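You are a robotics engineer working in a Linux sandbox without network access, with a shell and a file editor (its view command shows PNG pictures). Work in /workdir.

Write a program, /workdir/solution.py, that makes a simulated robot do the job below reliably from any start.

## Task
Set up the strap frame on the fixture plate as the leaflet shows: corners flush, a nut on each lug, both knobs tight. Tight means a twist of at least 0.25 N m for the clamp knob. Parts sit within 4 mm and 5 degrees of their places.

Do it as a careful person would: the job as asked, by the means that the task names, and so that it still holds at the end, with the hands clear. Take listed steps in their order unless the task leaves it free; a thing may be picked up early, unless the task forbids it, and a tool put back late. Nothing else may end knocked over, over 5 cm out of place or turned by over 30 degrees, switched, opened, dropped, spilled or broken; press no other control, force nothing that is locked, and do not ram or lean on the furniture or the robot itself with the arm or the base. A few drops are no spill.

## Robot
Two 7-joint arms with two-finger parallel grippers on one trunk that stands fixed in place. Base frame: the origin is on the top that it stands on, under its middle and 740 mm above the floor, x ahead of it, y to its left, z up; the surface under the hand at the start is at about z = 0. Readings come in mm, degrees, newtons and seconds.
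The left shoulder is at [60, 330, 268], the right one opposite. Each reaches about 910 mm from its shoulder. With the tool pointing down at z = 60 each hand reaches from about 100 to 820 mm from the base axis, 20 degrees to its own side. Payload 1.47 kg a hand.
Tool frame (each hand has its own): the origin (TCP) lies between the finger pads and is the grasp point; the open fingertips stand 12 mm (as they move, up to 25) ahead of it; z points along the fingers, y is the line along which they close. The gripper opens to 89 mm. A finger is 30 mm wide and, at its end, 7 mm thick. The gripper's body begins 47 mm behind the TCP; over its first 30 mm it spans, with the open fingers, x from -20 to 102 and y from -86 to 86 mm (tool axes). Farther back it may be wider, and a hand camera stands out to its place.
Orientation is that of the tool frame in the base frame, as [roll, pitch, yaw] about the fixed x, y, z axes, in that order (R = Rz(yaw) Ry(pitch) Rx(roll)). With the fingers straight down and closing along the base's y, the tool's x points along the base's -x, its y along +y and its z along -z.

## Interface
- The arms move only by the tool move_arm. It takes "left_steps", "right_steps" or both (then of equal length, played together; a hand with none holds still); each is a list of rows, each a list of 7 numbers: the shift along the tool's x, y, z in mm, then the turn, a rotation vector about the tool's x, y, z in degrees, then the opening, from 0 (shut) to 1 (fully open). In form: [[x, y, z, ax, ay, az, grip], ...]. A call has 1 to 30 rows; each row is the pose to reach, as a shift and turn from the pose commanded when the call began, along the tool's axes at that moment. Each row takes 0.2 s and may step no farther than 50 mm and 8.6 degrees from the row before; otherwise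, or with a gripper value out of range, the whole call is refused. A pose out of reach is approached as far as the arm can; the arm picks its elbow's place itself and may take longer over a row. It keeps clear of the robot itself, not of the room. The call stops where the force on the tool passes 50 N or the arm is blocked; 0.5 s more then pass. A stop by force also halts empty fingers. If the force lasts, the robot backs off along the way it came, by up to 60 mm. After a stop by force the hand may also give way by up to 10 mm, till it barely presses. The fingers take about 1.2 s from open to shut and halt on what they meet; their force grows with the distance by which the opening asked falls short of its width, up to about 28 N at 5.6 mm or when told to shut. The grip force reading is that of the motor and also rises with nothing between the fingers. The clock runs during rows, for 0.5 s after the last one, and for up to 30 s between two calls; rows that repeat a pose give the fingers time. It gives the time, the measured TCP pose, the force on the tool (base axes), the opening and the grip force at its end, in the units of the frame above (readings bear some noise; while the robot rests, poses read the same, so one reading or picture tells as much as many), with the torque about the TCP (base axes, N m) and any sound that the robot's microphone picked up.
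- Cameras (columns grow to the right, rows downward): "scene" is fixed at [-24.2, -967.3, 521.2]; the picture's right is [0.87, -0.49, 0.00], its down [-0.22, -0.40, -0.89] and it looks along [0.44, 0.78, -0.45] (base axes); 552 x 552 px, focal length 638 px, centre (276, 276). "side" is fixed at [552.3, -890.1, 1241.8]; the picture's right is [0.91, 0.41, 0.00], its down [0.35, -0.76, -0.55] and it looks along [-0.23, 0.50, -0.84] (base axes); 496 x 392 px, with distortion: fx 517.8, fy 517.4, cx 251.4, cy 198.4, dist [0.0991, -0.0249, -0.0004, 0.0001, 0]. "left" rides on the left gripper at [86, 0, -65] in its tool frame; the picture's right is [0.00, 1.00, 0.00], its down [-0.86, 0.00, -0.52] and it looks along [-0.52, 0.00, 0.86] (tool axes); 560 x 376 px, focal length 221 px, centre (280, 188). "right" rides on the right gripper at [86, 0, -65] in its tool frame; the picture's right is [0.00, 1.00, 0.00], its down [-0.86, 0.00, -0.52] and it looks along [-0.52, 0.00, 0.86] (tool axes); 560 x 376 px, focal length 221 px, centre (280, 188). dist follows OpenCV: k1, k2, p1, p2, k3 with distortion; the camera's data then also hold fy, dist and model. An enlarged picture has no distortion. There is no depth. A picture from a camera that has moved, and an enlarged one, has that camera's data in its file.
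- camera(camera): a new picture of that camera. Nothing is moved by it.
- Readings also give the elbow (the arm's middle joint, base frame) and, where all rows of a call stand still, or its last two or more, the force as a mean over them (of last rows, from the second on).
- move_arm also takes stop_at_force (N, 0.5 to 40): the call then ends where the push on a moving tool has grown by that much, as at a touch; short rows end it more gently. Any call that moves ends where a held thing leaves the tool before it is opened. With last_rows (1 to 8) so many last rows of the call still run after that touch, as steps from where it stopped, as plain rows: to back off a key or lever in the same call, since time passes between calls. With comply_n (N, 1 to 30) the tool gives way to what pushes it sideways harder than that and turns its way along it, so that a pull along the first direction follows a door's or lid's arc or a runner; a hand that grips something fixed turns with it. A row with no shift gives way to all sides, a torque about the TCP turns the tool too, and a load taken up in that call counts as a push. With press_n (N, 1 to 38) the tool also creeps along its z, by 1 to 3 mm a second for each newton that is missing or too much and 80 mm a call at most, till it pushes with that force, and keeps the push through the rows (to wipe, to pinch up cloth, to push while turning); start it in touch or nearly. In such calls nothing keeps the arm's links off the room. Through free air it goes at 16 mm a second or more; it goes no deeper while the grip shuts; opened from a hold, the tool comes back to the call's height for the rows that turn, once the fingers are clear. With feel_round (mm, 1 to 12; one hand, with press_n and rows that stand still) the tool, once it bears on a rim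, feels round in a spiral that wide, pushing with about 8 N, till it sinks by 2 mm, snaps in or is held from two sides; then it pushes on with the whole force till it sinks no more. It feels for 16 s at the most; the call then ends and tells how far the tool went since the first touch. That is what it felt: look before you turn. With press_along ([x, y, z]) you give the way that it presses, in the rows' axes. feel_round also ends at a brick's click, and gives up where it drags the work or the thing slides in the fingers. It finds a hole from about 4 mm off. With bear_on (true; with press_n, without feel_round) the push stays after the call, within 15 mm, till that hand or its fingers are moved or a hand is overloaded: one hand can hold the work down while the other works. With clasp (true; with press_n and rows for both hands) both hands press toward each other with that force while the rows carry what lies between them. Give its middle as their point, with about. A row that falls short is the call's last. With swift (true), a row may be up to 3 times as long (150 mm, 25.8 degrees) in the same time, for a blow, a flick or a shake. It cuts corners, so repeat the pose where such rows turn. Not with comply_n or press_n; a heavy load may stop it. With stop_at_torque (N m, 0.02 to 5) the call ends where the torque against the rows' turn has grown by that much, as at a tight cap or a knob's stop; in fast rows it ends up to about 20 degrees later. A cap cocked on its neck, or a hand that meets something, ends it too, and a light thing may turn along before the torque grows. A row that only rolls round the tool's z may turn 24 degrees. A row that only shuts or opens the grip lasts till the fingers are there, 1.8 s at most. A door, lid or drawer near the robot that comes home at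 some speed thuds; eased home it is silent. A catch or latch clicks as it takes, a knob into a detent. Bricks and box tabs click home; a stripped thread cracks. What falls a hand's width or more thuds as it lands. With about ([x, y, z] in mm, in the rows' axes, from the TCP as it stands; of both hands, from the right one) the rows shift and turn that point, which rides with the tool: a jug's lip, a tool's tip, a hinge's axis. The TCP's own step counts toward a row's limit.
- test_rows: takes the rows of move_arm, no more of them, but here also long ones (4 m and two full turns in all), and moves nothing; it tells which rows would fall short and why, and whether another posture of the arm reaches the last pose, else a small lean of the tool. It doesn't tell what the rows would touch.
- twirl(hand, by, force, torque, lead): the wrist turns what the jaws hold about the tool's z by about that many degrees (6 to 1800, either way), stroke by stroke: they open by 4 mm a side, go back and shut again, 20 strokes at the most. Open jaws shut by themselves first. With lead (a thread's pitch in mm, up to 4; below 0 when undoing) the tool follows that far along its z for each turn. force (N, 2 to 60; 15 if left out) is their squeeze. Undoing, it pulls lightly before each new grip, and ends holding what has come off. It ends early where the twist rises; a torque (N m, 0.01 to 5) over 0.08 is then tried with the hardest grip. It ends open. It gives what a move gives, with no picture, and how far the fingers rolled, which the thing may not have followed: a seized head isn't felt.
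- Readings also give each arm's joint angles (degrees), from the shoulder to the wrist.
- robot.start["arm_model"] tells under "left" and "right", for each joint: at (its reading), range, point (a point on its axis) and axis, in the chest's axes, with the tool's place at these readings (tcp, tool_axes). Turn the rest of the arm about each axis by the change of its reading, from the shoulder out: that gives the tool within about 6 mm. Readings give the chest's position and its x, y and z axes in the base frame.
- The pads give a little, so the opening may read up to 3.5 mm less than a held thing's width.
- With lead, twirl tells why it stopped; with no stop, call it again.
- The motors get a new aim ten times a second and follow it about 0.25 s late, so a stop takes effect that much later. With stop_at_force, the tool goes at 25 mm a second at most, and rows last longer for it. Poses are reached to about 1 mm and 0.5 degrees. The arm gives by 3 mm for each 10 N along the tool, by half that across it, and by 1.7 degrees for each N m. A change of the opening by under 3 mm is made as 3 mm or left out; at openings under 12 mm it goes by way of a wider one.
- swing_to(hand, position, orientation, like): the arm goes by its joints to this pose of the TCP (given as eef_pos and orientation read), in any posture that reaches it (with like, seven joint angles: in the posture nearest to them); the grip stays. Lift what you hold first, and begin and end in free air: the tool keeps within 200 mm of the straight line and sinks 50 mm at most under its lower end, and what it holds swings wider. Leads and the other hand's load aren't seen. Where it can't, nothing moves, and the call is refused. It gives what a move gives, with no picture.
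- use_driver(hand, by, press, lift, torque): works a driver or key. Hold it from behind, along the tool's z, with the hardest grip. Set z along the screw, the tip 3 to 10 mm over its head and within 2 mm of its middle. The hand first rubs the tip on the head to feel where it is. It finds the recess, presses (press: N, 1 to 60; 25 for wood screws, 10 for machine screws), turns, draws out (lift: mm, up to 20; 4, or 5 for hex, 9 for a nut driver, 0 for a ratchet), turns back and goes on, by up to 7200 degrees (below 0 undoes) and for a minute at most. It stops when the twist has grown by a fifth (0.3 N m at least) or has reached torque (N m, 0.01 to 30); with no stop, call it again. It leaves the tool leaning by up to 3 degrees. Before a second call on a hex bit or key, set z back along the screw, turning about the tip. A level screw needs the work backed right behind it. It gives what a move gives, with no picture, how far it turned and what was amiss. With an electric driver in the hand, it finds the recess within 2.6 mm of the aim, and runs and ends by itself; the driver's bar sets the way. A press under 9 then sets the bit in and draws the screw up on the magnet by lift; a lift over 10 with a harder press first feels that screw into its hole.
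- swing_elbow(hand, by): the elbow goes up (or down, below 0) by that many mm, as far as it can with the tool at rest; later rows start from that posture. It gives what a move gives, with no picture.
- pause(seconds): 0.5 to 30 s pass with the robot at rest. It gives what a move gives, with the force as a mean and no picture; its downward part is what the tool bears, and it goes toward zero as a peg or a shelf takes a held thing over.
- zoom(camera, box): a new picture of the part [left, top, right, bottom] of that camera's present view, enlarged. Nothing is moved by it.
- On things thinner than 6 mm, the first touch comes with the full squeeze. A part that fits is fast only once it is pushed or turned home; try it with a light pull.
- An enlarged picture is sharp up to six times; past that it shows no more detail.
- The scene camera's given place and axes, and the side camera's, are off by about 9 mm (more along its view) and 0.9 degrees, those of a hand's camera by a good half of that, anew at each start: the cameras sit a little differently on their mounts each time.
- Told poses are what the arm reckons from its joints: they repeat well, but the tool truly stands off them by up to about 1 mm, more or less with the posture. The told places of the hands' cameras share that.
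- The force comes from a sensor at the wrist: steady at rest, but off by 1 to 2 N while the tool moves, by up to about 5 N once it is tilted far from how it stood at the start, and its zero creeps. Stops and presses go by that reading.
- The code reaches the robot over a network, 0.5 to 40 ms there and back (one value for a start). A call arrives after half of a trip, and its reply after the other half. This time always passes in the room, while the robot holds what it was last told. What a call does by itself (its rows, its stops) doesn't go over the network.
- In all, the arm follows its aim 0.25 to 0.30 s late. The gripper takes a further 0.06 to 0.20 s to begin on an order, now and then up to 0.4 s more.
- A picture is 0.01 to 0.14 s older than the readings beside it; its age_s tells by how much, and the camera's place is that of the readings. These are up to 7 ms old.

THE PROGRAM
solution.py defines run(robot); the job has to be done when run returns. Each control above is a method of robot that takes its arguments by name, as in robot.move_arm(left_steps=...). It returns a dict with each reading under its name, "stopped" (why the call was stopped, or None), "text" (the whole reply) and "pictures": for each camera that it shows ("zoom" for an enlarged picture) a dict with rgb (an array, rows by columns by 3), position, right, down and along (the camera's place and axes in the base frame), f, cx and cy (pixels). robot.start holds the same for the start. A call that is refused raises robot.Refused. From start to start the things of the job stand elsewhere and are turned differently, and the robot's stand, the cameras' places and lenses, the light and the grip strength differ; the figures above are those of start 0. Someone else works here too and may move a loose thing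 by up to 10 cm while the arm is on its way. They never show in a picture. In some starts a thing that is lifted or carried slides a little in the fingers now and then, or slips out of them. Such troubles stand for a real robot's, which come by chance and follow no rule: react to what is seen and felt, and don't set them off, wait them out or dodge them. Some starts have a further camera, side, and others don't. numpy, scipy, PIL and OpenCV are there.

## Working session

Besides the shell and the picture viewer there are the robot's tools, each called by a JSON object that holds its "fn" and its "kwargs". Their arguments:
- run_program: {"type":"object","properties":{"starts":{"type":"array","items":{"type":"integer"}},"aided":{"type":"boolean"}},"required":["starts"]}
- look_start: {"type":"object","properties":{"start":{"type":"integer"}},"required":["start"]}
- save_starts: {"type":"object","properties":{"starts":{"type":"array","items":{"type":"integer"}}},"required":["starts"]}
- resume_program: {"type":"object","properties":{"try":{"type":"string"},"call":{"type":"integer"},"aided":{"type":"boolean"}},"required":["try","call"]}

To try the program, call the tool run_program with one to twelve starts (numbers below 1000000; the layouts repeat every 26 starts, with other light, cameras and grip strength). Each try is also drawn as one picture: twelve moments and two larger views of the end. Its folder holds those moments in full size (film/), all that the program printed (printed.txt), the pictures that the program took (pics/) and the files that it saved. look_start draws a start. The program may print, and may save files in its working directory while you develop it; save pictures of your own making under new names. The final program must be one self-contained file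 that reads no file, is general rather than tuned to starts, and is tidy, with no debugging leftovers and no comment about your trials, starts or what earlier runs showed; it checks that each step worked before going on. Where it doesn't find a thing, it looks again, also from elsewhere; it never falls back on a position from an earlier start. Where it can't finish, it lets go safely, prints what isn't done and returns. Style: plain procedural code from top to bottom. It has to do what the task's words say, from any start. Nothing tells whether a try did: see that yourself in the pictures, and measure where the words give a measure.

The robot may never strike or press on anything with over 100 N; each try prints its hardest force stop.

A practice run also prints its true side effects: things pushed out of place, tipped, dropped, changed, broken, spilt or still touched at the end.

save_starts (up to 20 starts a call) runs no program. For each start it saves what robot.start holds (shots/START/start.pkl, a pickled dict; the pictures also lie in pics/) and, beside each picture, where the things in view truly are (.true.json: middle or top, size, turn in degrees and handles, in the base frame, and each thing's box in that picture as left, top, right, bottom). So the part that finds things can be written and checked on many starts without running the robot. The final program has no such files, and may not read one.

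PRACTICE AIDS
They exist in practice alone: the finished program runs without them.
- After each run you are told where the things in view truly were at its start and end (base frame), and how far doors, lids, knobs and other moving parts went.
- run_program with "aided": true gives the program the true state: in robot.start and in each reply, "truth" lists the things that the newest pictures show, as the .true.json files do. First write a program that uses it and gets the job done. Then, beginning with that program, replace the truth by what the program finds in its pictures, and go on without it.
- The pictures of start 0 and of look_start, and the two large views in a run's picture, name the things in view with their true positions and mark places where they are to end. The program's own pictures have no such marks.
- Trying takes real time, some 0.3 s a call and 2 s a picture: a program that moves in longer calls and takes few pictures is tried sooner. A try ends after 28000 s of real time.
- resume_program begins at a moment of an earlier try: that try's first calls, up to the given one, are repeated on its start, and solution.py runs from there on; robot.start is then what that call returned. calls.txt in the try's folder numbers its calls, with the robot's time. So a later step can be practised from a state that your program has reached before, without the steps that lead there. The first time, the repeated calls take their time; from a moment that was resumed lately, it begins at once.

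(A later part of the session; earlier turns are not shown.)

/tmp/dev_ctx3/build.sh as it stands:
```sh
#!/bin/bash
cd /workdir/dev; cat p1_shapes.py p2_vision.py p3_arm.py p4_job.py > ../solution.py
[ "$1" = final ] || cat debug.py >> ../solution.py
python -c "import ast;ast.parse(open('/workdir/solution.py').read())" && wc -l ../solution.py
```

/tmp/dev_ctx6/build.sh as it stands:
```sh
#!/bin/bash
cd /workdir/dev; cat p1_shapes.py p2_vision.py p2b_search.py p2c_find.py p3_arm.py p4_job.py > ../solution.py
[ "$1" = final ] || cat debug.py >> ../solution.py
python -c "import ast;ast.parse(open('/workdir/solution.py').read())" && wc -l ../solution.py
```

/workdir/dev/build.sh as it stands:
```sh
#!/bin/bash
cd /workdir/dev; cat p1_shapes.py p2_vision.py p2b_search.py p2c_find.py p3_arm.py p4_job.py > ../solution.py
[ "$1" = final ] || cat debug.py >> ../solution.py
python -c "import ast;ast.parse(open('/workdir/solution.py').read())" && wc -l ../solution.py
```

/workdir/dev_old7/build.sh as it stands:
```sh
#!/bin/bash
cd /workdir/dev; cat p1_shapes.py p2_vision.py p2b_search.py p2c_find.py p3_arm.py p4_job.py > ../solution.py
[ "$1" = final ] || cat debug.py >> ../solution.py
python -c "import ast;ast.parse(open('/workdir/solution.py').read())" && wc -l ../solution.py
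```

View /workdir/runs/048_start276/film.png

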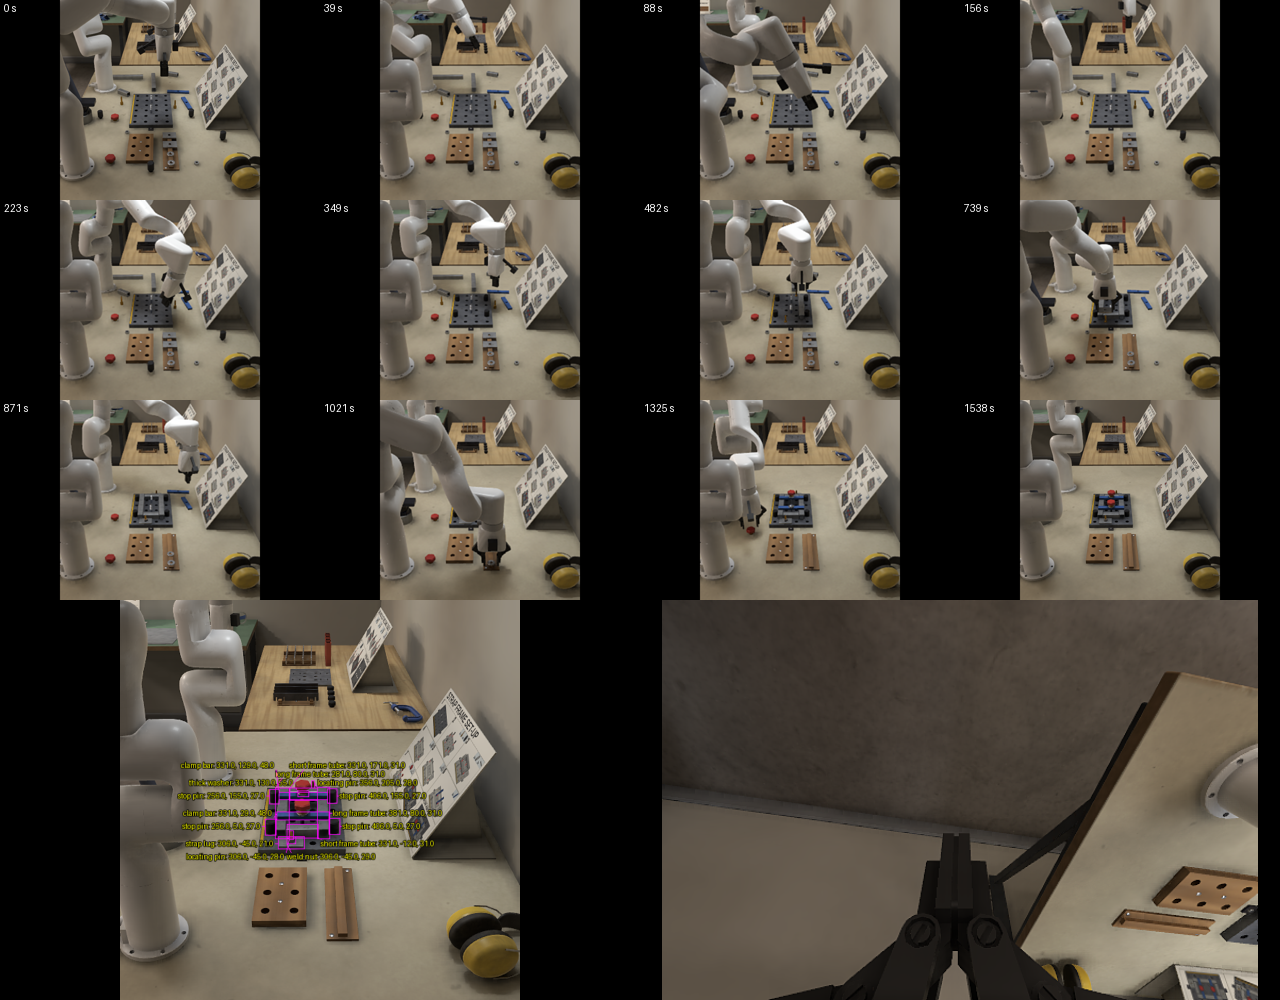

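```bash
cd /workdir && cp -r dev dev_old8 && dev/build.sh final && python dev/lint.py | grep -E "^(undefined|long|unused \{)"; wc -l solution.py; tail -40 solution.py; grep -nE "open\(|pickle|truth|debug|TODO|start[0-9]|run [0-9]" solution.py | head -20; ls runs/048_start276/pics | tail -5
```

```text
2058 ../solution.py
unused {'run', 'lying'}
2058 solution.py
    for _ in range(30):
        try:
            if job.held:
                free_hand()
            while astray := [thing for thing in loose() if not thing['sure']]:
                look_for(astray[0], 170)
            if job.shaken:
                review()
            if len(PLAN) - len(parts()) > job.unfound:
                survey()
            if min(open_steps(), default=len(PLAN)) > last:
                return
            fit_part(open_steps()[0])
        except (Trouble, job.robot.Refused) as trouble:
            why, job.shaken = trouble, True
            print(f'Trying again: {why}.')
    raise Hopeless(why)


def run(robot):
    try:
        get_ready(robot)
        find_plate()
        first_survey()
        for step, (kind, _) in enumerate(PLAN):
            job.shaken = kind in ('bar', 'knob') and kind != PLAN[step - 1][0]
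            complete(step)
        job.shaken = True
        complete(len(PLAN) - 1)
    except (Hopeless, Trouble, robot.Refused) as trouble:
        print(f'Stopped: {trouble}.')
    for hand in job.out:
        try:
            if job.held:
                free_hand()
            park(hand)
        except (Trouble, robot.Refused) as trouble:
            print(f'Not cleared away: {trouble}.')
    left = [PLAN[step][0] for step in open_steps()]
    print(f"Not in place: {', '.join(left)}." if left else 'The frame is set up and both knobs are tight.')
995_zoom.png
996_zoom.json
996_zoom.png
999_zoom.json
999_zoom.png
```

{"fn": "run_program", "kwargs": {"starts": [286,287,288,289,290,291,292,293,294,295,296,297]}}

```text
start 286: the program ran to its end; ended at 1436 s after 936 calls; force stops 0; side effects: none; picture: runs/049_start286/film.png
truly, at the start (base frame, mm): stop pin middle [518.0, -474.0, 21.0], turned 152.0 degrees; stop pin middle [166.0, -380.0, 21.0], turned 32.0 degrees; stop pin middle [111.0, -239.0, 21.0], turned -64.0 degrees; stop pin middle [85.0, -447.0, 21.0], turned -146.0 degrees; locating pin middle [269.0, -565.0, 24.0], turned -17.0 degrees; strap lug middle [411.0, -352.0, 18.0], turned -90.0 degrees; weld nut middle [355.0, -325.0, 5.0], turned 120.0 degrees; long frame tube middle [248.0, 184.0, 13.0], turned -90.0 degrees; short frame tube middle [403.0, 197.0, 13.0], turned 45.0 degrees; clamp bar middle [432.0, 92.0, 5.0], turned 50.0 degrees; thick washer middle [411.0, -472.0, 18.0], turned -90.0 degrees; locating pin middle [492.0, -366.0, 24.0], turned -65.0 degrees; strap lug middle [411.0, -414.0, 18.0], turned -90.0 degrees; weld nut middle [455.0, -188.0, 5.0], turned -83.0 degrees; long frame tube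 middle [446.0, 280.0, 13.0], turned -172.0 degrees; clamp bar middle [499.0, -60.0, 5.0], turned -20.0 degrees
truly, at the end (base frame, mm): stop pin middle [256.0, -195.0, 27.0], turned 11.0 degrees; stop pin middle [256.0, -45.0, 27.0], turned 124.0 degrees; stop pin middle [406.0, -45.0, 27.0], turned -170.0 degrees; stop pin middle [406.0, -195.0, 27.0], turned -49.0 degrees; locating pin middle [356.0, 5.0, 28.0], turned 82.0 degrees; strap lug middle [356.0, 5.0, 21.0], turned 90.0 degrees; weld nut middle [307.0, -245.0, 29.0], turned -90.0 degrees; long frame tube middle [280.0, -120.0, 31.0], turned -90.0 degrees; short frame tube middle [331.0, -29.0, 31.0], turned 90.0 degrees; clamp bar middle [331.0, -70.0, 48.0], turned 90.0 degrees; thick washer middle [331.0, -71.0, 55.0], turned 44.0 degrees; locating pin middle [306.0, -245.0, 28.0], turned -48.0 degrees; strap lug middle [306.0, -245.0, 21.0], turned 90.0 degrees; weld nut middle [356.0, 4.0, 29.0], turned -30.0 degrees; long frame tube middle [380.0, -120.0, 31.0], turned 90.0 degrees; short frame tube middle [331.0, -211.0, 31.0], turned -90.0 degrees
Trying again: the stop pin is not where it was.
The frame is set up and both knobs are tight.

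start 287: the program ran to its end; ended at 1550 s after 1027 calls; force stops 0; side effects: none; picture: runs/049_start287/film.png
truly, at the start (base frame, mm): stop pin middle [498.0, -216.0, 21.0], turned -63.0 degrees; stop pin middle [461.0, -63.0, 21.0], turned 127.0 degrees; stop pin middle [218.0, -167.0, 21.0], turned -52.0 degrees; stop pin middle [414.0, -461.0, 21.0], turned -54.0 degrees; locating pin middle [216.0, -437.0, 24.0], turned 120.0 degrees; strap lug middle [361.0, -202.0, 18.0], turned -90.0 degrees; weld nut middle [386.0, -148.0, 5.0], turned -168.0 degrees; long frame tube middle [156.0, 233.0, 13.0], turned -172.0 degrees; short frame tube middle [451.0, 126.0, 13.0], turned -103.0 degrees; clamp bar middle [470.0, 426.0, 5.0], turned -56.0 degrees; thick washer middle [361.0, -322.0, 18.0], turned -90.0 degrees; locating pin middle [98.0, -151.0, 24.0], turned 178.0 degrees; strap lug middle [361.0, -264.0, 18.0], turned -90.0 degrees; weld nut middle [449.0, -180.0, 5.0], turned -116.0 degrees; long frame tube middle [222.0, 457.0, 13.0], turned 47.0 degrees; short frame tube middle [442.0, 215.0, 13.0], turned -22.0 degrees
truly, at the end (base frame, mm): stop pin middle [356.0, 105.0, 27.0], turned 4.0 degrees; stop pin middle [206.0, -45.0, 27.0], turned -11.0 degrees; stop pin middle [206.0, 105.0, 27.0], turned -41.0 degrees; stop pin middle [356.0, -45.0, 27.0], turned 14.0 degrees; locating pin middle [256.0, -95.0, 28.0], turned -169.0 degrees; strap lug middle [305.0, 155.0, 21.0], turned -89.0 degrees; weld nut middle [306.0, 154.0, 29.0], turned 150.0 degrees; long frame tube middle [331.0, 31.0, 31.0], turned -90.0 degrees; short frame tube middle [281.0, -61.0, 31.0], turned -90.0 degrees; clamp bar middle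 [282.0, -20.0, 48.0], turned -90.0 degrees; thick washer middle [281.0, 80.0, 55.0], turned -120.0 degrees; locating pin middle [306.0, 155.0, 28.0], turned -177.0 degrees; strap lug middle [256.0, -94.0, 21.0], turned -90.0 degrees; weld nut middle [256.0, -94.0, 29.0], turned -150.0 degrees; long frame tube middle [231.0, 31.0, 31.0], turned -90.0 degrees; short frame tube middle [281.0, 121.0, 31.0], turned -90.0 degrees
Trying again: the stop pin is not where it was.
Trying again: the short tube has slipped out of the fingers.
The frame is set up and both knobs are tight.

start 288: the program ran to its end; ended at 1533 s after 1018 calls; force stops 0; side effects: none; picture: runs/049_start288/film.png
truly, at the start (base frame, mm): stop pin middle [217.0, -360.0, 21.0], turned 127.0 degrees; stop pin middle [104.0, -518.0, 21.0], turned 0.0 degrees; stop pin middle [357.0, -595.0, 21.0], turned 90.0 degrees; stop pin middle [184.0, -169.0, 21.0], turned -10.0 degrees; locating pin middle [141.0, -217.0, 24.0], turned -128.0 degrees; strap lug middle [411.0, -352.0, 18.0], turned -90.0 degrees; weld nut middle [533.0, -534.0, 5.0], turned -142.0 degrees; long frame tube middle [324.0, 361.0, 13.0], turned -2.0 degrees; short frame tube middle [493.0, 237.0, 13.0], turned -27.0 degrees; clamp bar middle [479.0, 83.0, 5.0], turned -85.0 degrees; thick washer middle [411.0, -472.0, 18.0], turned -90.0 degrees; locating pin middle [530.0, -223.0, 24.0], turned -178.0 degrees; strap lug middle [411.0, -414.0, 18.0], turned -90.0 degrees; weld nut middle [485.0, -211.0, 5.0], turned 123.0 degrees; long frame tube middle [346.0, 166.0, 13.0], turned -14.0 degrees; short frame tube middle [506.0, -37.0, 13.0], turned -177.0 degrees
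truly, at the end (base frame, mm): stop pin middle [256.0, -195.0, 27.0], turned 177.0 degrees; stop pin middle [406.0, -45.0, 27.0], turned 123.0 degrees; stop pin middle [406.0, -195.0, 27.0], turned 153.0 degrees; stop pin middle [256.0, -45.0, 27.0], turned 4.0 degrees; locating pin middle [356.0, 5.0, 28.0], turned 155.0 degrees; strap lug middle [306.0, -245.0, 21.0], turned -90.0 degrees; weld nut middle [306.0, -245.0, 29.0], turned -30.0 degrees; long frame tube middle [281.0, -120.0, 31.0], turned -90.0 degrees; short frame tube middle [332.0, -212.0, 31.0], turned -90.0 degrees; clamp bar middle [332.0, -170.0, 48.0], turned -90.0 degrees; thick washer middle [331.0, -70.0, 55.0], turned 40.0 degrees; locating pin middle [306.0, -245.0, 28.0], turned 152.0 degrees; strap lug middle [356.0, 5.0, 21.0], turned 90.0 degrees; weld nut middle [356.0, 5.0, 29.0], turned 150.0 degrees; long frame tube middle [381.0, -120.0, 31.0], turned -90.0 degrees; short frame tube middle [331.0, -29.0, 31.0], turned -90.0 degrees
Trying again: the lug has slipped out of the fingers.
The frame is set up and both knobs are tight.

start 289: the program ran to its end; ended at 1604 s after 1053 calls; force stops 0; side effects: none; picture: runs/049_start289/film.png
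truly, at the start (base frame, mm): stop pin middle [474.0, -273.0, 12.0], turned 86.0 degrees; stop pin middle [216.0, -196.0, 21.0], turned -44.0 degrees; stop pin middle [496.0, -479.0, 21.0], turned -11.0 degrees; stop pin middle [111.0, -186.0, 21.0], turned 93.0 degrees; locating pin middle [491.0, -125.0, 24.0], turned 72.0 degrees; strap lug middle [411.0, -352.0, 18.0], turned -90.0 degrees; weld nut middle [154.0, -180.0, 5.0], turned -126.0 degrees; long frame tube middle [103.0, 218.0, 13.0], turned -166.0 degrees; short frame tube middle [526.0, 173.0, 13.0], turned -81.0 degrees; clamp bar middle [406.0, 223.0, 5.0], turned 20.0 degrees; thick washer middle [411.0, -472.0, 18.0], turned -90.0 degrees; locating pin middle [627.0, -435.0, 24.0], turned 44.0 degrees; strap lug middle [411.0, -414.0, 18.0], turned -90.0 degrees; weld nut middle [478.0, -411.0, 5.0], turned -22.0 degrees; long frame tube middle [410.0, 337.0, 13.0], turned 178.0 degrees; short frame tube middle [161.0, 19.0, 13.0], turned -175.0 degrees
truly, at the end (base frame, mm): stop pin middle [256.0, -195.0, 27.0], turned -123.0 degrees; stop pin middle [406.0, -45.0, 27.0], turned -94.0 degrees; stop pin middle [256.0, -45.0, 27.0], turned 66.0 degrees; stop pin middle [406.0, -195.0, 27.0], turned 0.0 degrees; locating pin middle [356.0, 5.0, 28.0], turned 75.0 degrees; strap lug middle [356.0, 5.0, 21.0], turned 90.0 degrees; weld nut middle [306.0, -245.0, 29.0], turned 150.0 degrees; long frame tube middle [381.0, -119.0, 31.0], turned 90.0 degrees; short frame tube middle [331.0, -28.0, 31.0], turned -90.0 degrees; clamp bar middle [331.0, -170.0, 48.0], turned 90.0 degrees; thick washer middle [331.0, -70.0, 55.0], turned 42.0 degrees; locating pin middle [306.0, -245.0, 28.0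], turned 76.0 degrees; strap lug middle [306.0, -244.0, 21.0], turned 91.0 degrees; weld nut middle [356.0, 5.0, 29.0], turned 30.0 degrees; long frame tube middle [281.0, -120.0, 31.0], turned 90.0 degrees; short frame tube middle [331.0, -211.0, 31.0], turned 90.0 degrees
Trying again: the short tube is not where it was.
Trying again: the left arm does not reach there.
The frame is set up and both knobs are tight.

start 290: the program ran to its end; ended at 1427 s after 913 calls; force stops 0; side effects: none; picture: runs/049_start290/film.png
truly, at the start (base frame, mm): stop pin middle [196.0, -153.0, 21.0], turned -138.0 degrees; stop pin middle [276.0, -256.0, 21.0], turned 94.0 degrees; stop pin middle [303.0, -314.0, 21.0], turned -65.0 degrees; stop pin middle [161.0, 113.0, 21.0], turned -100.0 degrees; locating pin middle [561.0, -196.0, 24.0], turned -167.0 degrees; strap lug middle [411.0, -52.0, 18.0], turned -90.0 degrees; weld nut middle [576.0, -49.0, 5.0], turned -68.0 degrees; long frame tube middle [166.0, 490.0, 13.0], turned 128.0 degrees; short frame tube middle [473.0, 556.0, 13.0], turned 85.0 degrees; clamp bar middle [410.0, 484.0, 5.0], turned 77.0 degrees; thick washer middle [411.0, -172.0, 18.0], turned -90.0 degrees; locating pin middle [191.0, -212.0, 24.0], turned 116.0 degrees; strap lug middle [411.0, -114.0, 18.0], turned -90.0 degrees; weld nut middle [355.0, -3.0, 5.0], turned 115.0 degrees; long frame tube middle [272.0, 470.0, 13.0], turned -92.0 degrees; short frame tube middle [381.0, 682.0, 13.0], turned -10.0 degrees
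truly, at the end (base frame, mm): stop pin middle [406.0, 255.0, 27.0], turned -79.0 degrees; stop pin middle [256.0, 255.0, 27.0], turned 151.0 degrees; stop pin middle [406.0, 105.0, 27.0], turned -34.0 degrees; stop pin middle [256.0, 105.0, 27.0], turned -110.0 degrees; locating pin middle [306.0, 55.0, 28.0], turned 159.0 degrees; strap lug middle [306.0, 55.0, 21.0], turned -90.0 degrees; weld nut middle [305.0, 55.0, 29.0], turned 30.0 degrees; long frame tube middle [281.0, 179.0, 31.0], turned -90.0 degrees; short frame tube middle [331.0, 271.0, 31.0], turned 90.0 degrees; clamp bar middle [332.0, 129.0, 48.0], turned 90.0 degrees; thick washer middle [332.0, 230.0, 55.0], turned -119.0 degrees; locating pin middle [356.0, 305.0, 28.0], turned 114.0 degrees; strap lug middle [356.0, 304.0, 21.0], turned -90.0 degrees; weld nut middle [356.0, 304.0, 29.0], turned -150.0 degrees; long frame tube middle [381.0, 180.0, 31.0], turned 90.0 degrees; short frame tube middle [332.0, 88.0, 31.0], turned -90.0 degrees
The frame is set up and both knobs are tight.

start 291: the program ran to its end; ended at 1930 s after 1430 calls; force stops 0; side effects: none; picture: runs/049_start291/film.png
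truly, at the start (base frame, mm): stop pin middle [71.0, -193.0, 21.0], turned 78.0 degrees; stop pin middle [369.0, -80.0, 15.0], turned -36.0 degrees; stop pin middle [96.0, 29.0, 21.0], turned 111.0 degrees; stop pin middle [489.0, 0.0, 21.0], turned -134.0 degrees; locating pin middle [325.0, -256.0, 24.0], turned -79.0 degrees; strap lug middle [417.0, -49.0, 18.0], turned -73.0 degrees; weld nut middle [495.0, 206.0, 5.0], turned -10.0 degrees; long frame tube middle [146.0, 427.0, 13.0], turned 176.0 degrees; short frame tube middle [325.0, 633.0, 13.0], turned 23.0 degrees; clamp bar middle [546.0, 480.0, 5.0], turned 54.0 degrees; thick washer middle [411.0, -172.0, 18.0], turned -90.0 degrees; locating pin middle [480.0, -204.0, 24.0], turned -4.0 degrees; strap lug middle [411.0, -114.0, 18.0], turned -89.0 degrees; weld nut middle [127.0, -188.0, 5.0], turned 149.0 degrees; long frame tube middle [388.0, 464.0, 13.0], turned 107.0 degrees; short frame tube middle [230.0, 577.0, 13.0], turned -80.0 degrees
truly, at the end (base frame, mm): stop pin middle [406.0, 255.0, 27.0], turned 39.0 degrees; stop pin middle [256.0, 105.0, 27.0], turned 50.0 degrees; stop pin middle [406.0, 105.0, 27.0], turned 73.0 degrees; stop pin middle [256.0, 255.0, 27.0], turned -96.0 degrees; locating pin middle [306.0, 55.0, 28.0], turned -87.0 degrees; strap lug middle [357.0, 304.0, 21.0], turned -90.0 degrees; weld nut middle [306.0, 54.0, 29.0], turned 150.0 degrees; long frame tube middle [281.0, 179.0, 31.0], turned 90.0 degrees; short frame tube middle [331.0, 89.0, 31.0], turned -90.0 degrees; clamp bar middle [332.0, 129.0, 48.0], turned 90.0 degrees; thick washer middle [331.0, 130.0, 55.0], turned -120.0 degrees; locating pin middle [356.0, 305.0, 28.0], turned 51.0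 degrees; strap lug middle [306.0, 54.0, 21.0], turned -90.0 degrees; weld nut middle [356.0, 305.0, 29.0], turned 30.0 degrees; long frame tube middle [381.0, 179.0, 31.0], turned -90.0 degrees; short frame tube middle [331.0, 270.0, 31.0], turned -90.0 degrees
Trying again: the locating pin has slipped out of the fingers.
Trying again: the locating pin has slipped out of the fingers.
Trying again: the long tube has slipped out of the fingers.
Trying again: the nut has slipped out of the fingers.
Trying again: the nut has slipped out of the fingers.
Trying again: the hand met something on its way down to the nut.
Trying again: the hand met something on its way down to the nut.
The frame is set up and both knobs are tight.

start 292: the program ran to its end; ended at 1616 s after 1064 calls; force stops 0; side effects: none; picture: runs/049_start292/film.png
truly, at the start (base frame, mm): stop pin middle [541.0, -300.0, 21.0], turned -125.0 degrees; stop pin middle [500.0, -107.0, 21.0], turned 117.0 degrees; stop pin middle [170.0, -360.0, 21.0], turned -91.0 degrees; stop pin middle [532.0, -502.0, 21.0], turned -100.0 degrees; locating pin middle [130.0, -108.0, 24.0], turned 162.0 degrees; strap lug middle [411.0, -252.0, 18.0], turned -90.0 degrees; weld nut middle [142.0, -68.0, 5.0], turned 160.0 degrees; long frame tube middle [96.0, 168.0, 13.0], turned -154.0 degrees; short frame tube middle [487.0, 363.0, 13.0], turned 77.0 degrees; clamp bar middle [489.0, 270.0, 5.0], turned -104.0 degrees; thick washer middle [411.0, -372.0, 18.0], turned -90.0 degrees; locating pin middle [134.0, 54.0, 24.0], turned -176.0 degrees; strap lug middle [411.0, -314.0, 18.0], turned -90.0 degrees; weld nut middle [513.0, -231.0, 5.0], turned -105.0 degrees; long frame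 tube middle [307.0, 267.0, 13.0], turned -82.0 degrees; short frame tube middle [408.0, 352.0, 13.0], turned 3.0 degrees
truly, at the end (base frame, mm): stop pin middle [256.0, -95.0, 27.0], turned -79.0 degrees; stop pin middle [406.0, -95.0, 27.0], turned 116.0 degrees; stop pin middle [406.0, 55.0, 27.0], turned -26.0 degrees; stop pin middle [256.0, 55.0, 27.0], turned 12.0 degrees; locating pin middle [306.0, -145.0, 28.0], turned -165.0 degrees; strap lug middle [357.0, 105.0, 21.0], turned -90.0 degrees; weld nut middle [356.0, 105.0, 29.0], turned 150.0 degrees; long frame tube middle [381.0, -20.0, 31.0], turned -90.0 degrees; short frame tube middle [331.0, -111.0, 31.0], turned 90.0 degrees; clamp bar middle [331.0, -70.0, 48.0], turned -90.0 degrees; thick washer middle [331.0, 30.0, 55.0], turned 59.0 degrees; locating pin middle [356.0, 105.0, 28.0], turned 167.0 degrees; strap lug middle [306.0, -145.0, 21.0], turned -90.0 degrees; weld nut middle [305.0, -145.0, 29.0], turned -30.0 degrees; long frame tube middle [280.0, -19.0, 31.0], turned -90.0 degrees; short frame tube middle [331.0, 72.0, 31.0], turned -90.0 degrees
Trying again: the left arm does not reach there.
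Trying again: the left arm does not reach there.
Trying again: the left arm does not reach there.
Trying again: the left arm does not reach there.
Trying again: the knob is not where it was.
The frame is set up and both knobs are tight.

start 293: the program ran to its end; ended at 1367 s after 827 calls; force stops 0; side effects: none; picture: runs/049_start293/film.png
truly, at the start (base frame, mm): stop pin middle [162.0, 26.0, 21.0], turned -7.0 degrees; stop pin middle [503.0, -361.0, 21.0], turned 163.0 degrees; stop pin middle [351.0, -496.0, 21.0], turned 22.0 degrees; stop pin middle [165.0, -443.0, 21.0], turned -50.0 degrees; locating pin middle [250.0, -439.0, 24.0], turned -58.0 degrees; strap lug middle [411.0, -252.0, 18.0], turned -90.0 degrees; weld nut middle [488.0, -248.0, 5.0], turned -77.0 degrees; long frame tube middle [168.0, 340.0, 13.0], turned 95.0 degrees; short frame tube middle [389.0, 246.0, 13.0], turned 149.0 degrees; clamp bar middle [489.0, 147.0, 5.0], turned -86.0 degrees; thick washer middle [411.0, -372.0, 18.0], turned -90.0 degrees; locating pin middle [195.0, -286.0, 24.0], turned 16.0 degrees; strap lug middle [411.0, -314.0, 18.0], turned -90.0 degrees; weld nut middle [467.0, -111.0, 5.0], turned 5.0 degrees; long frame tube middle [235.0, 173.0, 13.0], turned -170.0 degrees; short frame tube middle [449.0, 441.0, 13.0], turned -85.0 degrees
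truly, at the end (base frame, mm): stop pin middle [406.0, -95.0, 27.0], turned -50.0 degrees; stop pin middle [406.0, 55.0, 27.0], turned -152.0 degrees; stop pin middle [256.0, 55.0, 27.0], turned 107.0 degrees; stop pin middle [256.0, -95.0, 27.0], turned 48.0 degrees; locating pin middle [306.0, -145.0, 28.0], turned 1.0 degrees; strap lug middle [306.0, -145.0, 21.0], turned -90.0 degrees; weld nut middle [356.0, 105.0, 29.0], turned -30.0 degrees; long frame tube middle [281.0, -19.0, 31.0], turned -90.0 degrees; short frame tube middle [330.0, 71.0, 31.0], turned 90.0 degrees; clamp bar middle [331.0, 31.0, 48.0], turned -90.0 degrees; thick washer middle [330.0, 30.0, 55.0], turned 60.0 degrees; locating pin middle [356.0, 105.0, 28.0], turned -11.0 degrees; strap lug middle [356.0, 105.0, 21.0], turned -90.0 degrees; weld nut middle [306.0, -145.0, 29.0], turned 30.0 degrees; long frame tube middle [381.0, -21.0, 31.0], turned -90.0 degrees; short frame tube middle [331.0, -111.0, 31.0], turned -90.0 degrees
The frame is set up and both knobs are tight.

start 294: the program ran to its end; ended at 3943 s after 3051 calls; force stops 1, the hardest at 50 N; side effects: none; picture: runs/049_start294/film.png
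truly, at the start (base frame, mm): stop pin middle [150.0, -272.0, 21.0], turned -34.0 degrees; stop pin middle [489.0, -208.0, 21.0], turned 175.0 degrees; stop pin middle [262.0, -12.0, 21.0], turned 35.0 degrees; stop pin middle [114.0, -97.0, 21.0], turned -10.0 degrees; locating pin middle [156.0, 156.0, 24.0], turned -169.0 degrees; strap lug middle [411.0, -52.0, 18.0], turned -90.0 degrees; weld nut middle [553.0, -93.0, 5.0], turned -76.0 degrees; long frame tube middle [81.0, 491.0, 13.0], turned 131.0 degrees; short frame tube middle [346.0, 492.0, 13.0], turned -83.0 degrees; clamp bar middle [495.0, 184.0, 5.0], turned 39.0 degrees; thick washer middle [411.0, -172.0, 18.0], turned -90.0 degrees; locating pin middle [331.0, -327.0, 24.0], turned 51.0 degrees; strap lug middle [411.0, -114.0, 18.0], turned -90.0 degrees; weld nut middle [476.0, 73.0, 5.0], turned 155.0 degrees; long frame tube middle [227.0, 462.0, 13.0], turned -87.0 degrees; short frame tube middle [447.0, 456.0, 13.0], turned -14.0 degrees
truly, at the end (base frame, mm): stop pin middle [406.0, 105.0, 27.0], turned -101.0 degrees; stop pin middle [256.0, 105.0, 27.0], turned -102.0 degrees; stop pin middle [406.0, 255.0, 27.0], turned -101.0 degrees; stop pin middle [256.0, 255.0, 27.0], turned -83.0 degrees; locating pin middle [356.0, 305.0, 28.0], turned 177.0 degrees; strap lug middle [306.0, 54.0, 21.0], turned 89.0 degrees; weld nut middle [356.0, 305.0, 29.0], turned -83.0 degrees; long frame tube middle [281.0, 178.0, 31.0], turned -90.0 degrees; short frame tube middle [146.0, 0.0, 13.0], turned 150.0 degrees; clamp bar middle [451.0, 451.0, 5.0], turned 120.0 degrees; thick washer middle [451.0, 450.0, 13.0], turned -95.0 degrees; locating pin middle [306.0, 55.0, 28.0], turned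 77.0 degrees; strap lug middle [355.0, 305.0, 21.0], turned -81.0 degrees; weld nut middle [306.0, 55.0, 29.0], turned 142.0 degrees; long frame tube middle [382.0, 180.0, 31.0], turned 90.0 degrees; short frame tube middle [322.0, 1.0, 25.0], turned -4.0 degrees
Trying again: the left arm does not reach there.
Trying again: the stop pin has slipped out of the fingers.
Trying again: the lug has slipped out of the fingers.
Trying again: the lug has slipped out of the fingers.
Trying again: the hand met something on its way down to the stop pin.
Trying again: the stop pin has slipped out of the fingers.
Trying again: the fingers did not close on the stop pin.
Trying again: the stop pin has slipped out of the fingers.
Trying again: the short tube does not go into its place.
Trying again: the short tube does not go into its place.
Stopped: the short tube does not go into its place.
Not in place: short tube, short tube, lug, lug, nut, nut, bar, bar, washer, washer, knob, knob.

start 295: the program ran to its end; ended at 1456 s after 960 calls; force stops 0; side effects: none; picture: runs/049_start295/film.png
truly, at the start (base frame, mm): stop pin middle [168.0, -11.0, 21.0], turned -131.0 degrees; stop pin middle [212.0, 152.0, 21.0], turned 155.0 degrees; stop pin middle [511.0, -374.0, 21.0], turned -73.0 degrees; stop pin middle [153.0, -138.0, 21.0], turned -97.0 degrees; locating pin middle [551.0, -228.0, 24.0], turned -168.0 degrees; strap lug middle [411.0, -102.0, 18.0], turned -90.0 degrees; weld nut middle [172.0, 83.0, 5.0], turned -73.0 degrees; long frame tube middle [175.0, 403.0, 13.0], turned 110.0 degrees; short frame tube middle [557.0, 538.0, 13.0], turned 91.0 degrees; clamp bar middle [427.0, 434.0, 5.0], turned -123.0 degrees; thick washer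 middle [411.0, -222.0, 18.0], turned -90.0 degrees; locating pin middle [232.0, -54.0, 24.0], turned 123.0 degrees; strap lug middle [411.0, -164.0, 18.0], turned -90.0 degrees; weld nut middle [141.0, -63.0, 5.0], turned 59.0 degrees; long frame tube middle [258.0, 523.0, 13.0], turned 88.0 degrees; short frame tube middle [508.0, 121.0, 13.0], turned 160.0 degrees
truly, at the end (base frame, mm): stop pin middle [406.0, 55.0, 27.0], turned -110.0 degrees; stop pin middle [406.0, 205.0, 27.0], turned -144.0 degrees; stop pin middle [256.0, 55.0, 27.0], turned 34.0 degrees; stop pin middle [256.0, 205.0, 27.0], turned -53.0 degrees; locating pin middle [306.0, 5.0, 28.0], turned -123.0 degrees; strap lug middle [306.0, 6.0, 21.0], turned -90.0 degrees; weld nut middle [356.0, 255.0, 29.0], turned -90.0 degrees; long frame tube middle [281.0, 130.0, 31.0], turned -90.0 degrees; short frame tube middle [331.0, 221.0, 31.0], turned 90.0 degrees; clamp bar middle [331.0, 80.0, 48.0], turned -90.0 degrees; thick washer middle [331.0, 79.0, 55.0], turned -36.0 degrees; locating pin middle [356.0, 255.0, 28.0], turned 169.0 degrees; strap lug middle [356.0, 256.0, 21.0], turned -91.0 degrees; weld nut middle [305.0, 5.0, 29.0], turned 90.0 degrees; long frame tube middle [381.0, 129.0, 31.0], turned -90.0 degrees; short frame tube middle [331.0, 39.0, 31.0], turned -90.0 degrees
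The frame is set up and both knobs are tight.

start 296: the program ran to its end; ended at 1707 s after 1169 calls; force stops 0; side effects: none; picture: runs/049_start296/film.png
truly, at the start (base frame, mm): stop pin middle [140.0, 16.0, 21.0], turned -143.0 degrees; stop pin middle [387.0, -304.0, 21.0], turned 134.0 degrees; stop pin middle [163.0, -122.0, 21.0], turned 13.0 degrees; stop pin middle [476.0, 75.0, 12.0], turned 89.0 degrees; locating pin middle [134.0, 65.0, 24.0], turned 129.0 degrees; strap lug middle [411.0, -52.0, 18.0], turned -90.0 degrees; weld nut middle [576.0, -156.0, 5.0], turned -109.0 degrees; long frame tube middle [449.0, 617.0, 13.0], turned -112.0 degrees; short frame tube middle [296.0, 421.0, 13.0], turned 136.0 degrees; clamp bar middle [434.0, 472.0, 5.0], turned -81.0 degrees; thick washer middle [411.0, -172.0, 18.0], turned -90.0 degrees; locating pin middle [180.0, 79.0, 24.0], turned 10.0 degrees; strap lug middle [410.0, -122.0, 18.0], turned -91.0 degrees; weld nut middle [516.0, 66.0, 5.0], turned 79.0 degrees; long frame tube middle [450.0, 361.0, 13.0], turned -25.0 degrees; short frame tube middle [504.0, 151.0, 13.0], turned 81.0 degrees
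truly, at the end (base frame, mm): stop pin middle [406.0, 255.0, 27.0], turned -86.0 degrees; stop pin middle [256.0, 255.0, 27.0], turned -134.0 degrees; stop pin middle [406.0, 105.0, 27.0], turned 56.0 degrees; stop pin middle [256.0, 105.0, 27.0], turned -118.0 degrees; locating pin middle [306.0, 55.0, 28.0], turned 101.0 degrees; strap lug middle [307.0, 55.0, 21.0], turned -90.0 degrees; weld nut middle [306.0, 55.0, 29.0], turned -91.0 degrees; long frame tube middle [381.0, 180.0, 31.0], turned 90.0 degrees; short frame tube middle [331.0, 271.0, 31.0], turned 90.0 degrees; clamp bar middle [330.0, 230.0, 48.0], turned -90.0 degrees; thick washer middle [331.0, 130.0, 55.0], turned -134.0 degrees; locating pin middle [356.0, 305.0, 28.0], turned -9.0 degrees; strap lug middle [356.0, 305.0, 21.0], turned -91.0 degrees; weld nut middle [357.0, 305.0, 29.0], turned 90.0 degrees; long frame tube middle [281.0, 180.0, 31.0], turned 90.0 degrees; short frame tube middle [331.0, 88.0, 31.0], turned 90.0 degrees
Trying again: the stop pin is not where it was.
Trying again: the long tube has slipped out of the fingers.
The frame is set up and both knobs are tight.

start 297: the program ran to its end; ended at 2883 s after 1751 calls; force stops 0; side effects: none; picture: runs/049_start297/film.png
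truly, at the start (base frame, mm): stop pin middle [216.0, -370.0, 21.0], turned 132.0 degrees; stop pin middle [437.0, -426.0, 21.0], turned -166.0 degrees; stop pin middle [585.0, -186.0, 21.0], turned 81.0 degrees; stop pin middle [39.0, -111.0, 21.0], turned 25.0 degrees; locating pin middle [215.0, -120.0, 24.0], turned -125.0 degrees; strap lug middle [410.0, -151.0, 18.0], turned -90.0 degrees; weld nut middle [527.0, 76.0, 5.0], turned -77.0 degrees; long frame tube middle [169.0, 141.0, 13.0], turned -99.0 degrees; short frame tube middle [238.0, 480.0, 13.0], turned 177.0 degrees; clamp bar middle [597.0, 412.0, 5.0], turned -166.0 degrees; thick washer middle [411.0, -272.0, 18.0], turned -90.0 degrees; locating pin middle [520.0, -345.0, 24.0], turned 93.0 degrees; strap lug middle [411.0, -214.0, 18.0], turned -90.0 degrees; weld nut middle [476.0, 71.0, 5.0], turned -160.0 degrees; long frame tube middle [368.0, 410.0, 13.0], turned -93.0 degrees; short frame tube middle [240.0, 300.0, 13.0], turned 37.0 degrees
truly, at the end (base frame, mm): stop pin middle [406.0, 155.0, 27.0], turned -108.0 degrees; stop pin middle [406.0, 5.0, 27.0], turned -101.0 degrees; stop pin middle [575.0, -259.0, 21.0], turned -146.0 degrees; stop pin middle [430.0, 354.0, 13.0], turned -179.0 degrees; locating pin middle [306.0, -45.0, 28.0], turned -103.0 degrees; strap lug middle [356.0, 205.0, 21.0], turned -90.0 degrees; weld nut middle [306.0, -45.0, 29.0], turned -28.0 degrees; long frame tube middle [376.0, 80.0, 31.0], turned -88.0 degrees; short frame tube middle [476.0, 446.0, 13.0], turned 120.0 degrees; clamp bar middle [332.0, 129.0, 48.0], turned 104.0 degrees; thick washer middle [331.0, 130.0, 56.0], turned -121.0 degrees; strap lug middle [306.0, -46.0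, 21.0], turned -87.0 degrees; weld nut middle [356.0, 205.0, 29.0], turned 150.0 degrees; long frame tube middle [274.0, 77.0, 31.0], turned 93.0 degrees; short frame tube middle [328.0, -12.0, 31.0], turned 93.0 degrees; clamp bar middle [331.0, 30.0, 48.0], turned -88.0 degrees
Trying again: the short tube is not where it was.
Trying again: the stop pin has slipped out of the fingers.
Stopped: the stop pin has slipped out of the fingers.
Not in place: stop pin, stop pin, long tube, long tube, short tube, short tube, bar, knob, knob.
```

```bash
cd /workdir && ls runs/049_start294 runs/049_start297 && cat runs/049_start294/printed.txt | tail -30 && cat runs/049_start297/printed.txt | tail && wc -l dev/*.py && cat dev/build.sh
```

```text
runs/049_start294:
calls.txt
film
film.png
pics
printed.txt
solution.py

runs/049_start297:
calls.txt
film
film.png
pics
printed.txt
solution.py
Trying again: the left arm does not reach there.
Trying again: the stop pin has slipped out of the fingers.
Trying again: the lug has slipped out of the fingers.
Trying again: the lug has slipped out of the fingers.
Trying again: the hand met something on its way down to the stop pin.
Trying again: the stop pin has slipped out of the fingers.
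Trying again: the fingers did not close on the stop pin.
Trying again: the stop pin has slipped out of the fingers.
Trying again: the short tube does not go into its place.
Trying again: the short tube does not go into its place.
Stopped: the short tube does not go into its place.
Not in place: short tube, short tube, lug, lug, nut, nut, bar, bar, washer, washer, knob, knob.
Trying again: the short tube is not where it was.
Trying again: the stop pin has slipped out of the fingers.
Stopped: the stop pin has slipped out of the fingers.
Not in place: stop pin, stop pin, long tube, long tube, short tube, short tube, bar, knob, knob.
    41 dev/base0.py
    49 dev/collect.py
   138 dev/debug.py
     4 dev/ed.py
    42 dev/exp1.py
    22 dev/exp2.py
    22 dev/exp3.py
     7 dev/fits.py
    52 dev/kin0.py
    18 dev/lint.py
   250 dev/p1_shapes.py
   374 dev/p2_vision.py
   121 dev/p2b_search.py
   135 dev/p2c_find.py
   414 dev/p3_arm.py
   764 dev/p4_job.py
     3 dev/probe.py
    15 dev/t_all.py
    39 dev/t_cal.py
    27 dev/t_cand.py
    30 dev/t_carry.py
    24 dev/t_chain.py
    38 dev/t_data.py
     9 dev/t_edge.py
    12 dev/t_feat.py
    22 dev/t_find.py
    69 dev/t_geo.py
    31 dev/t_grip.py
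    12 dev/t_hold.py
    25 dev/t_lib.py
    13 dev/t_map.py
    33 dev/t_off.py
    10 dev/t_plan.py
    15 dev/t_reach.py
    14 dev/t_reg.py
    13 dev/t_reg2.py
    12 dev/t_rev.py
    10 dev/t_seat.py
    34 dev/t_shape.py
     8 dev/t_show.py
    11 dev/t_steps.py
    16 dev/t_take.py
   177 dev/vis.py
  3175 total
#!/bin/bash
cd /workdir/dev; cat p1_shapes.py p2_vision.py p2b_search.py p2c_find.py p3_arm.py p4_job.py > ../solution.py
[ "$1" = final ] || cat debug.py >> ../solution.py
python -c "import ast;ast.parse(open('/workdir/solution.py').read())" && wc -l ../solution.py
```

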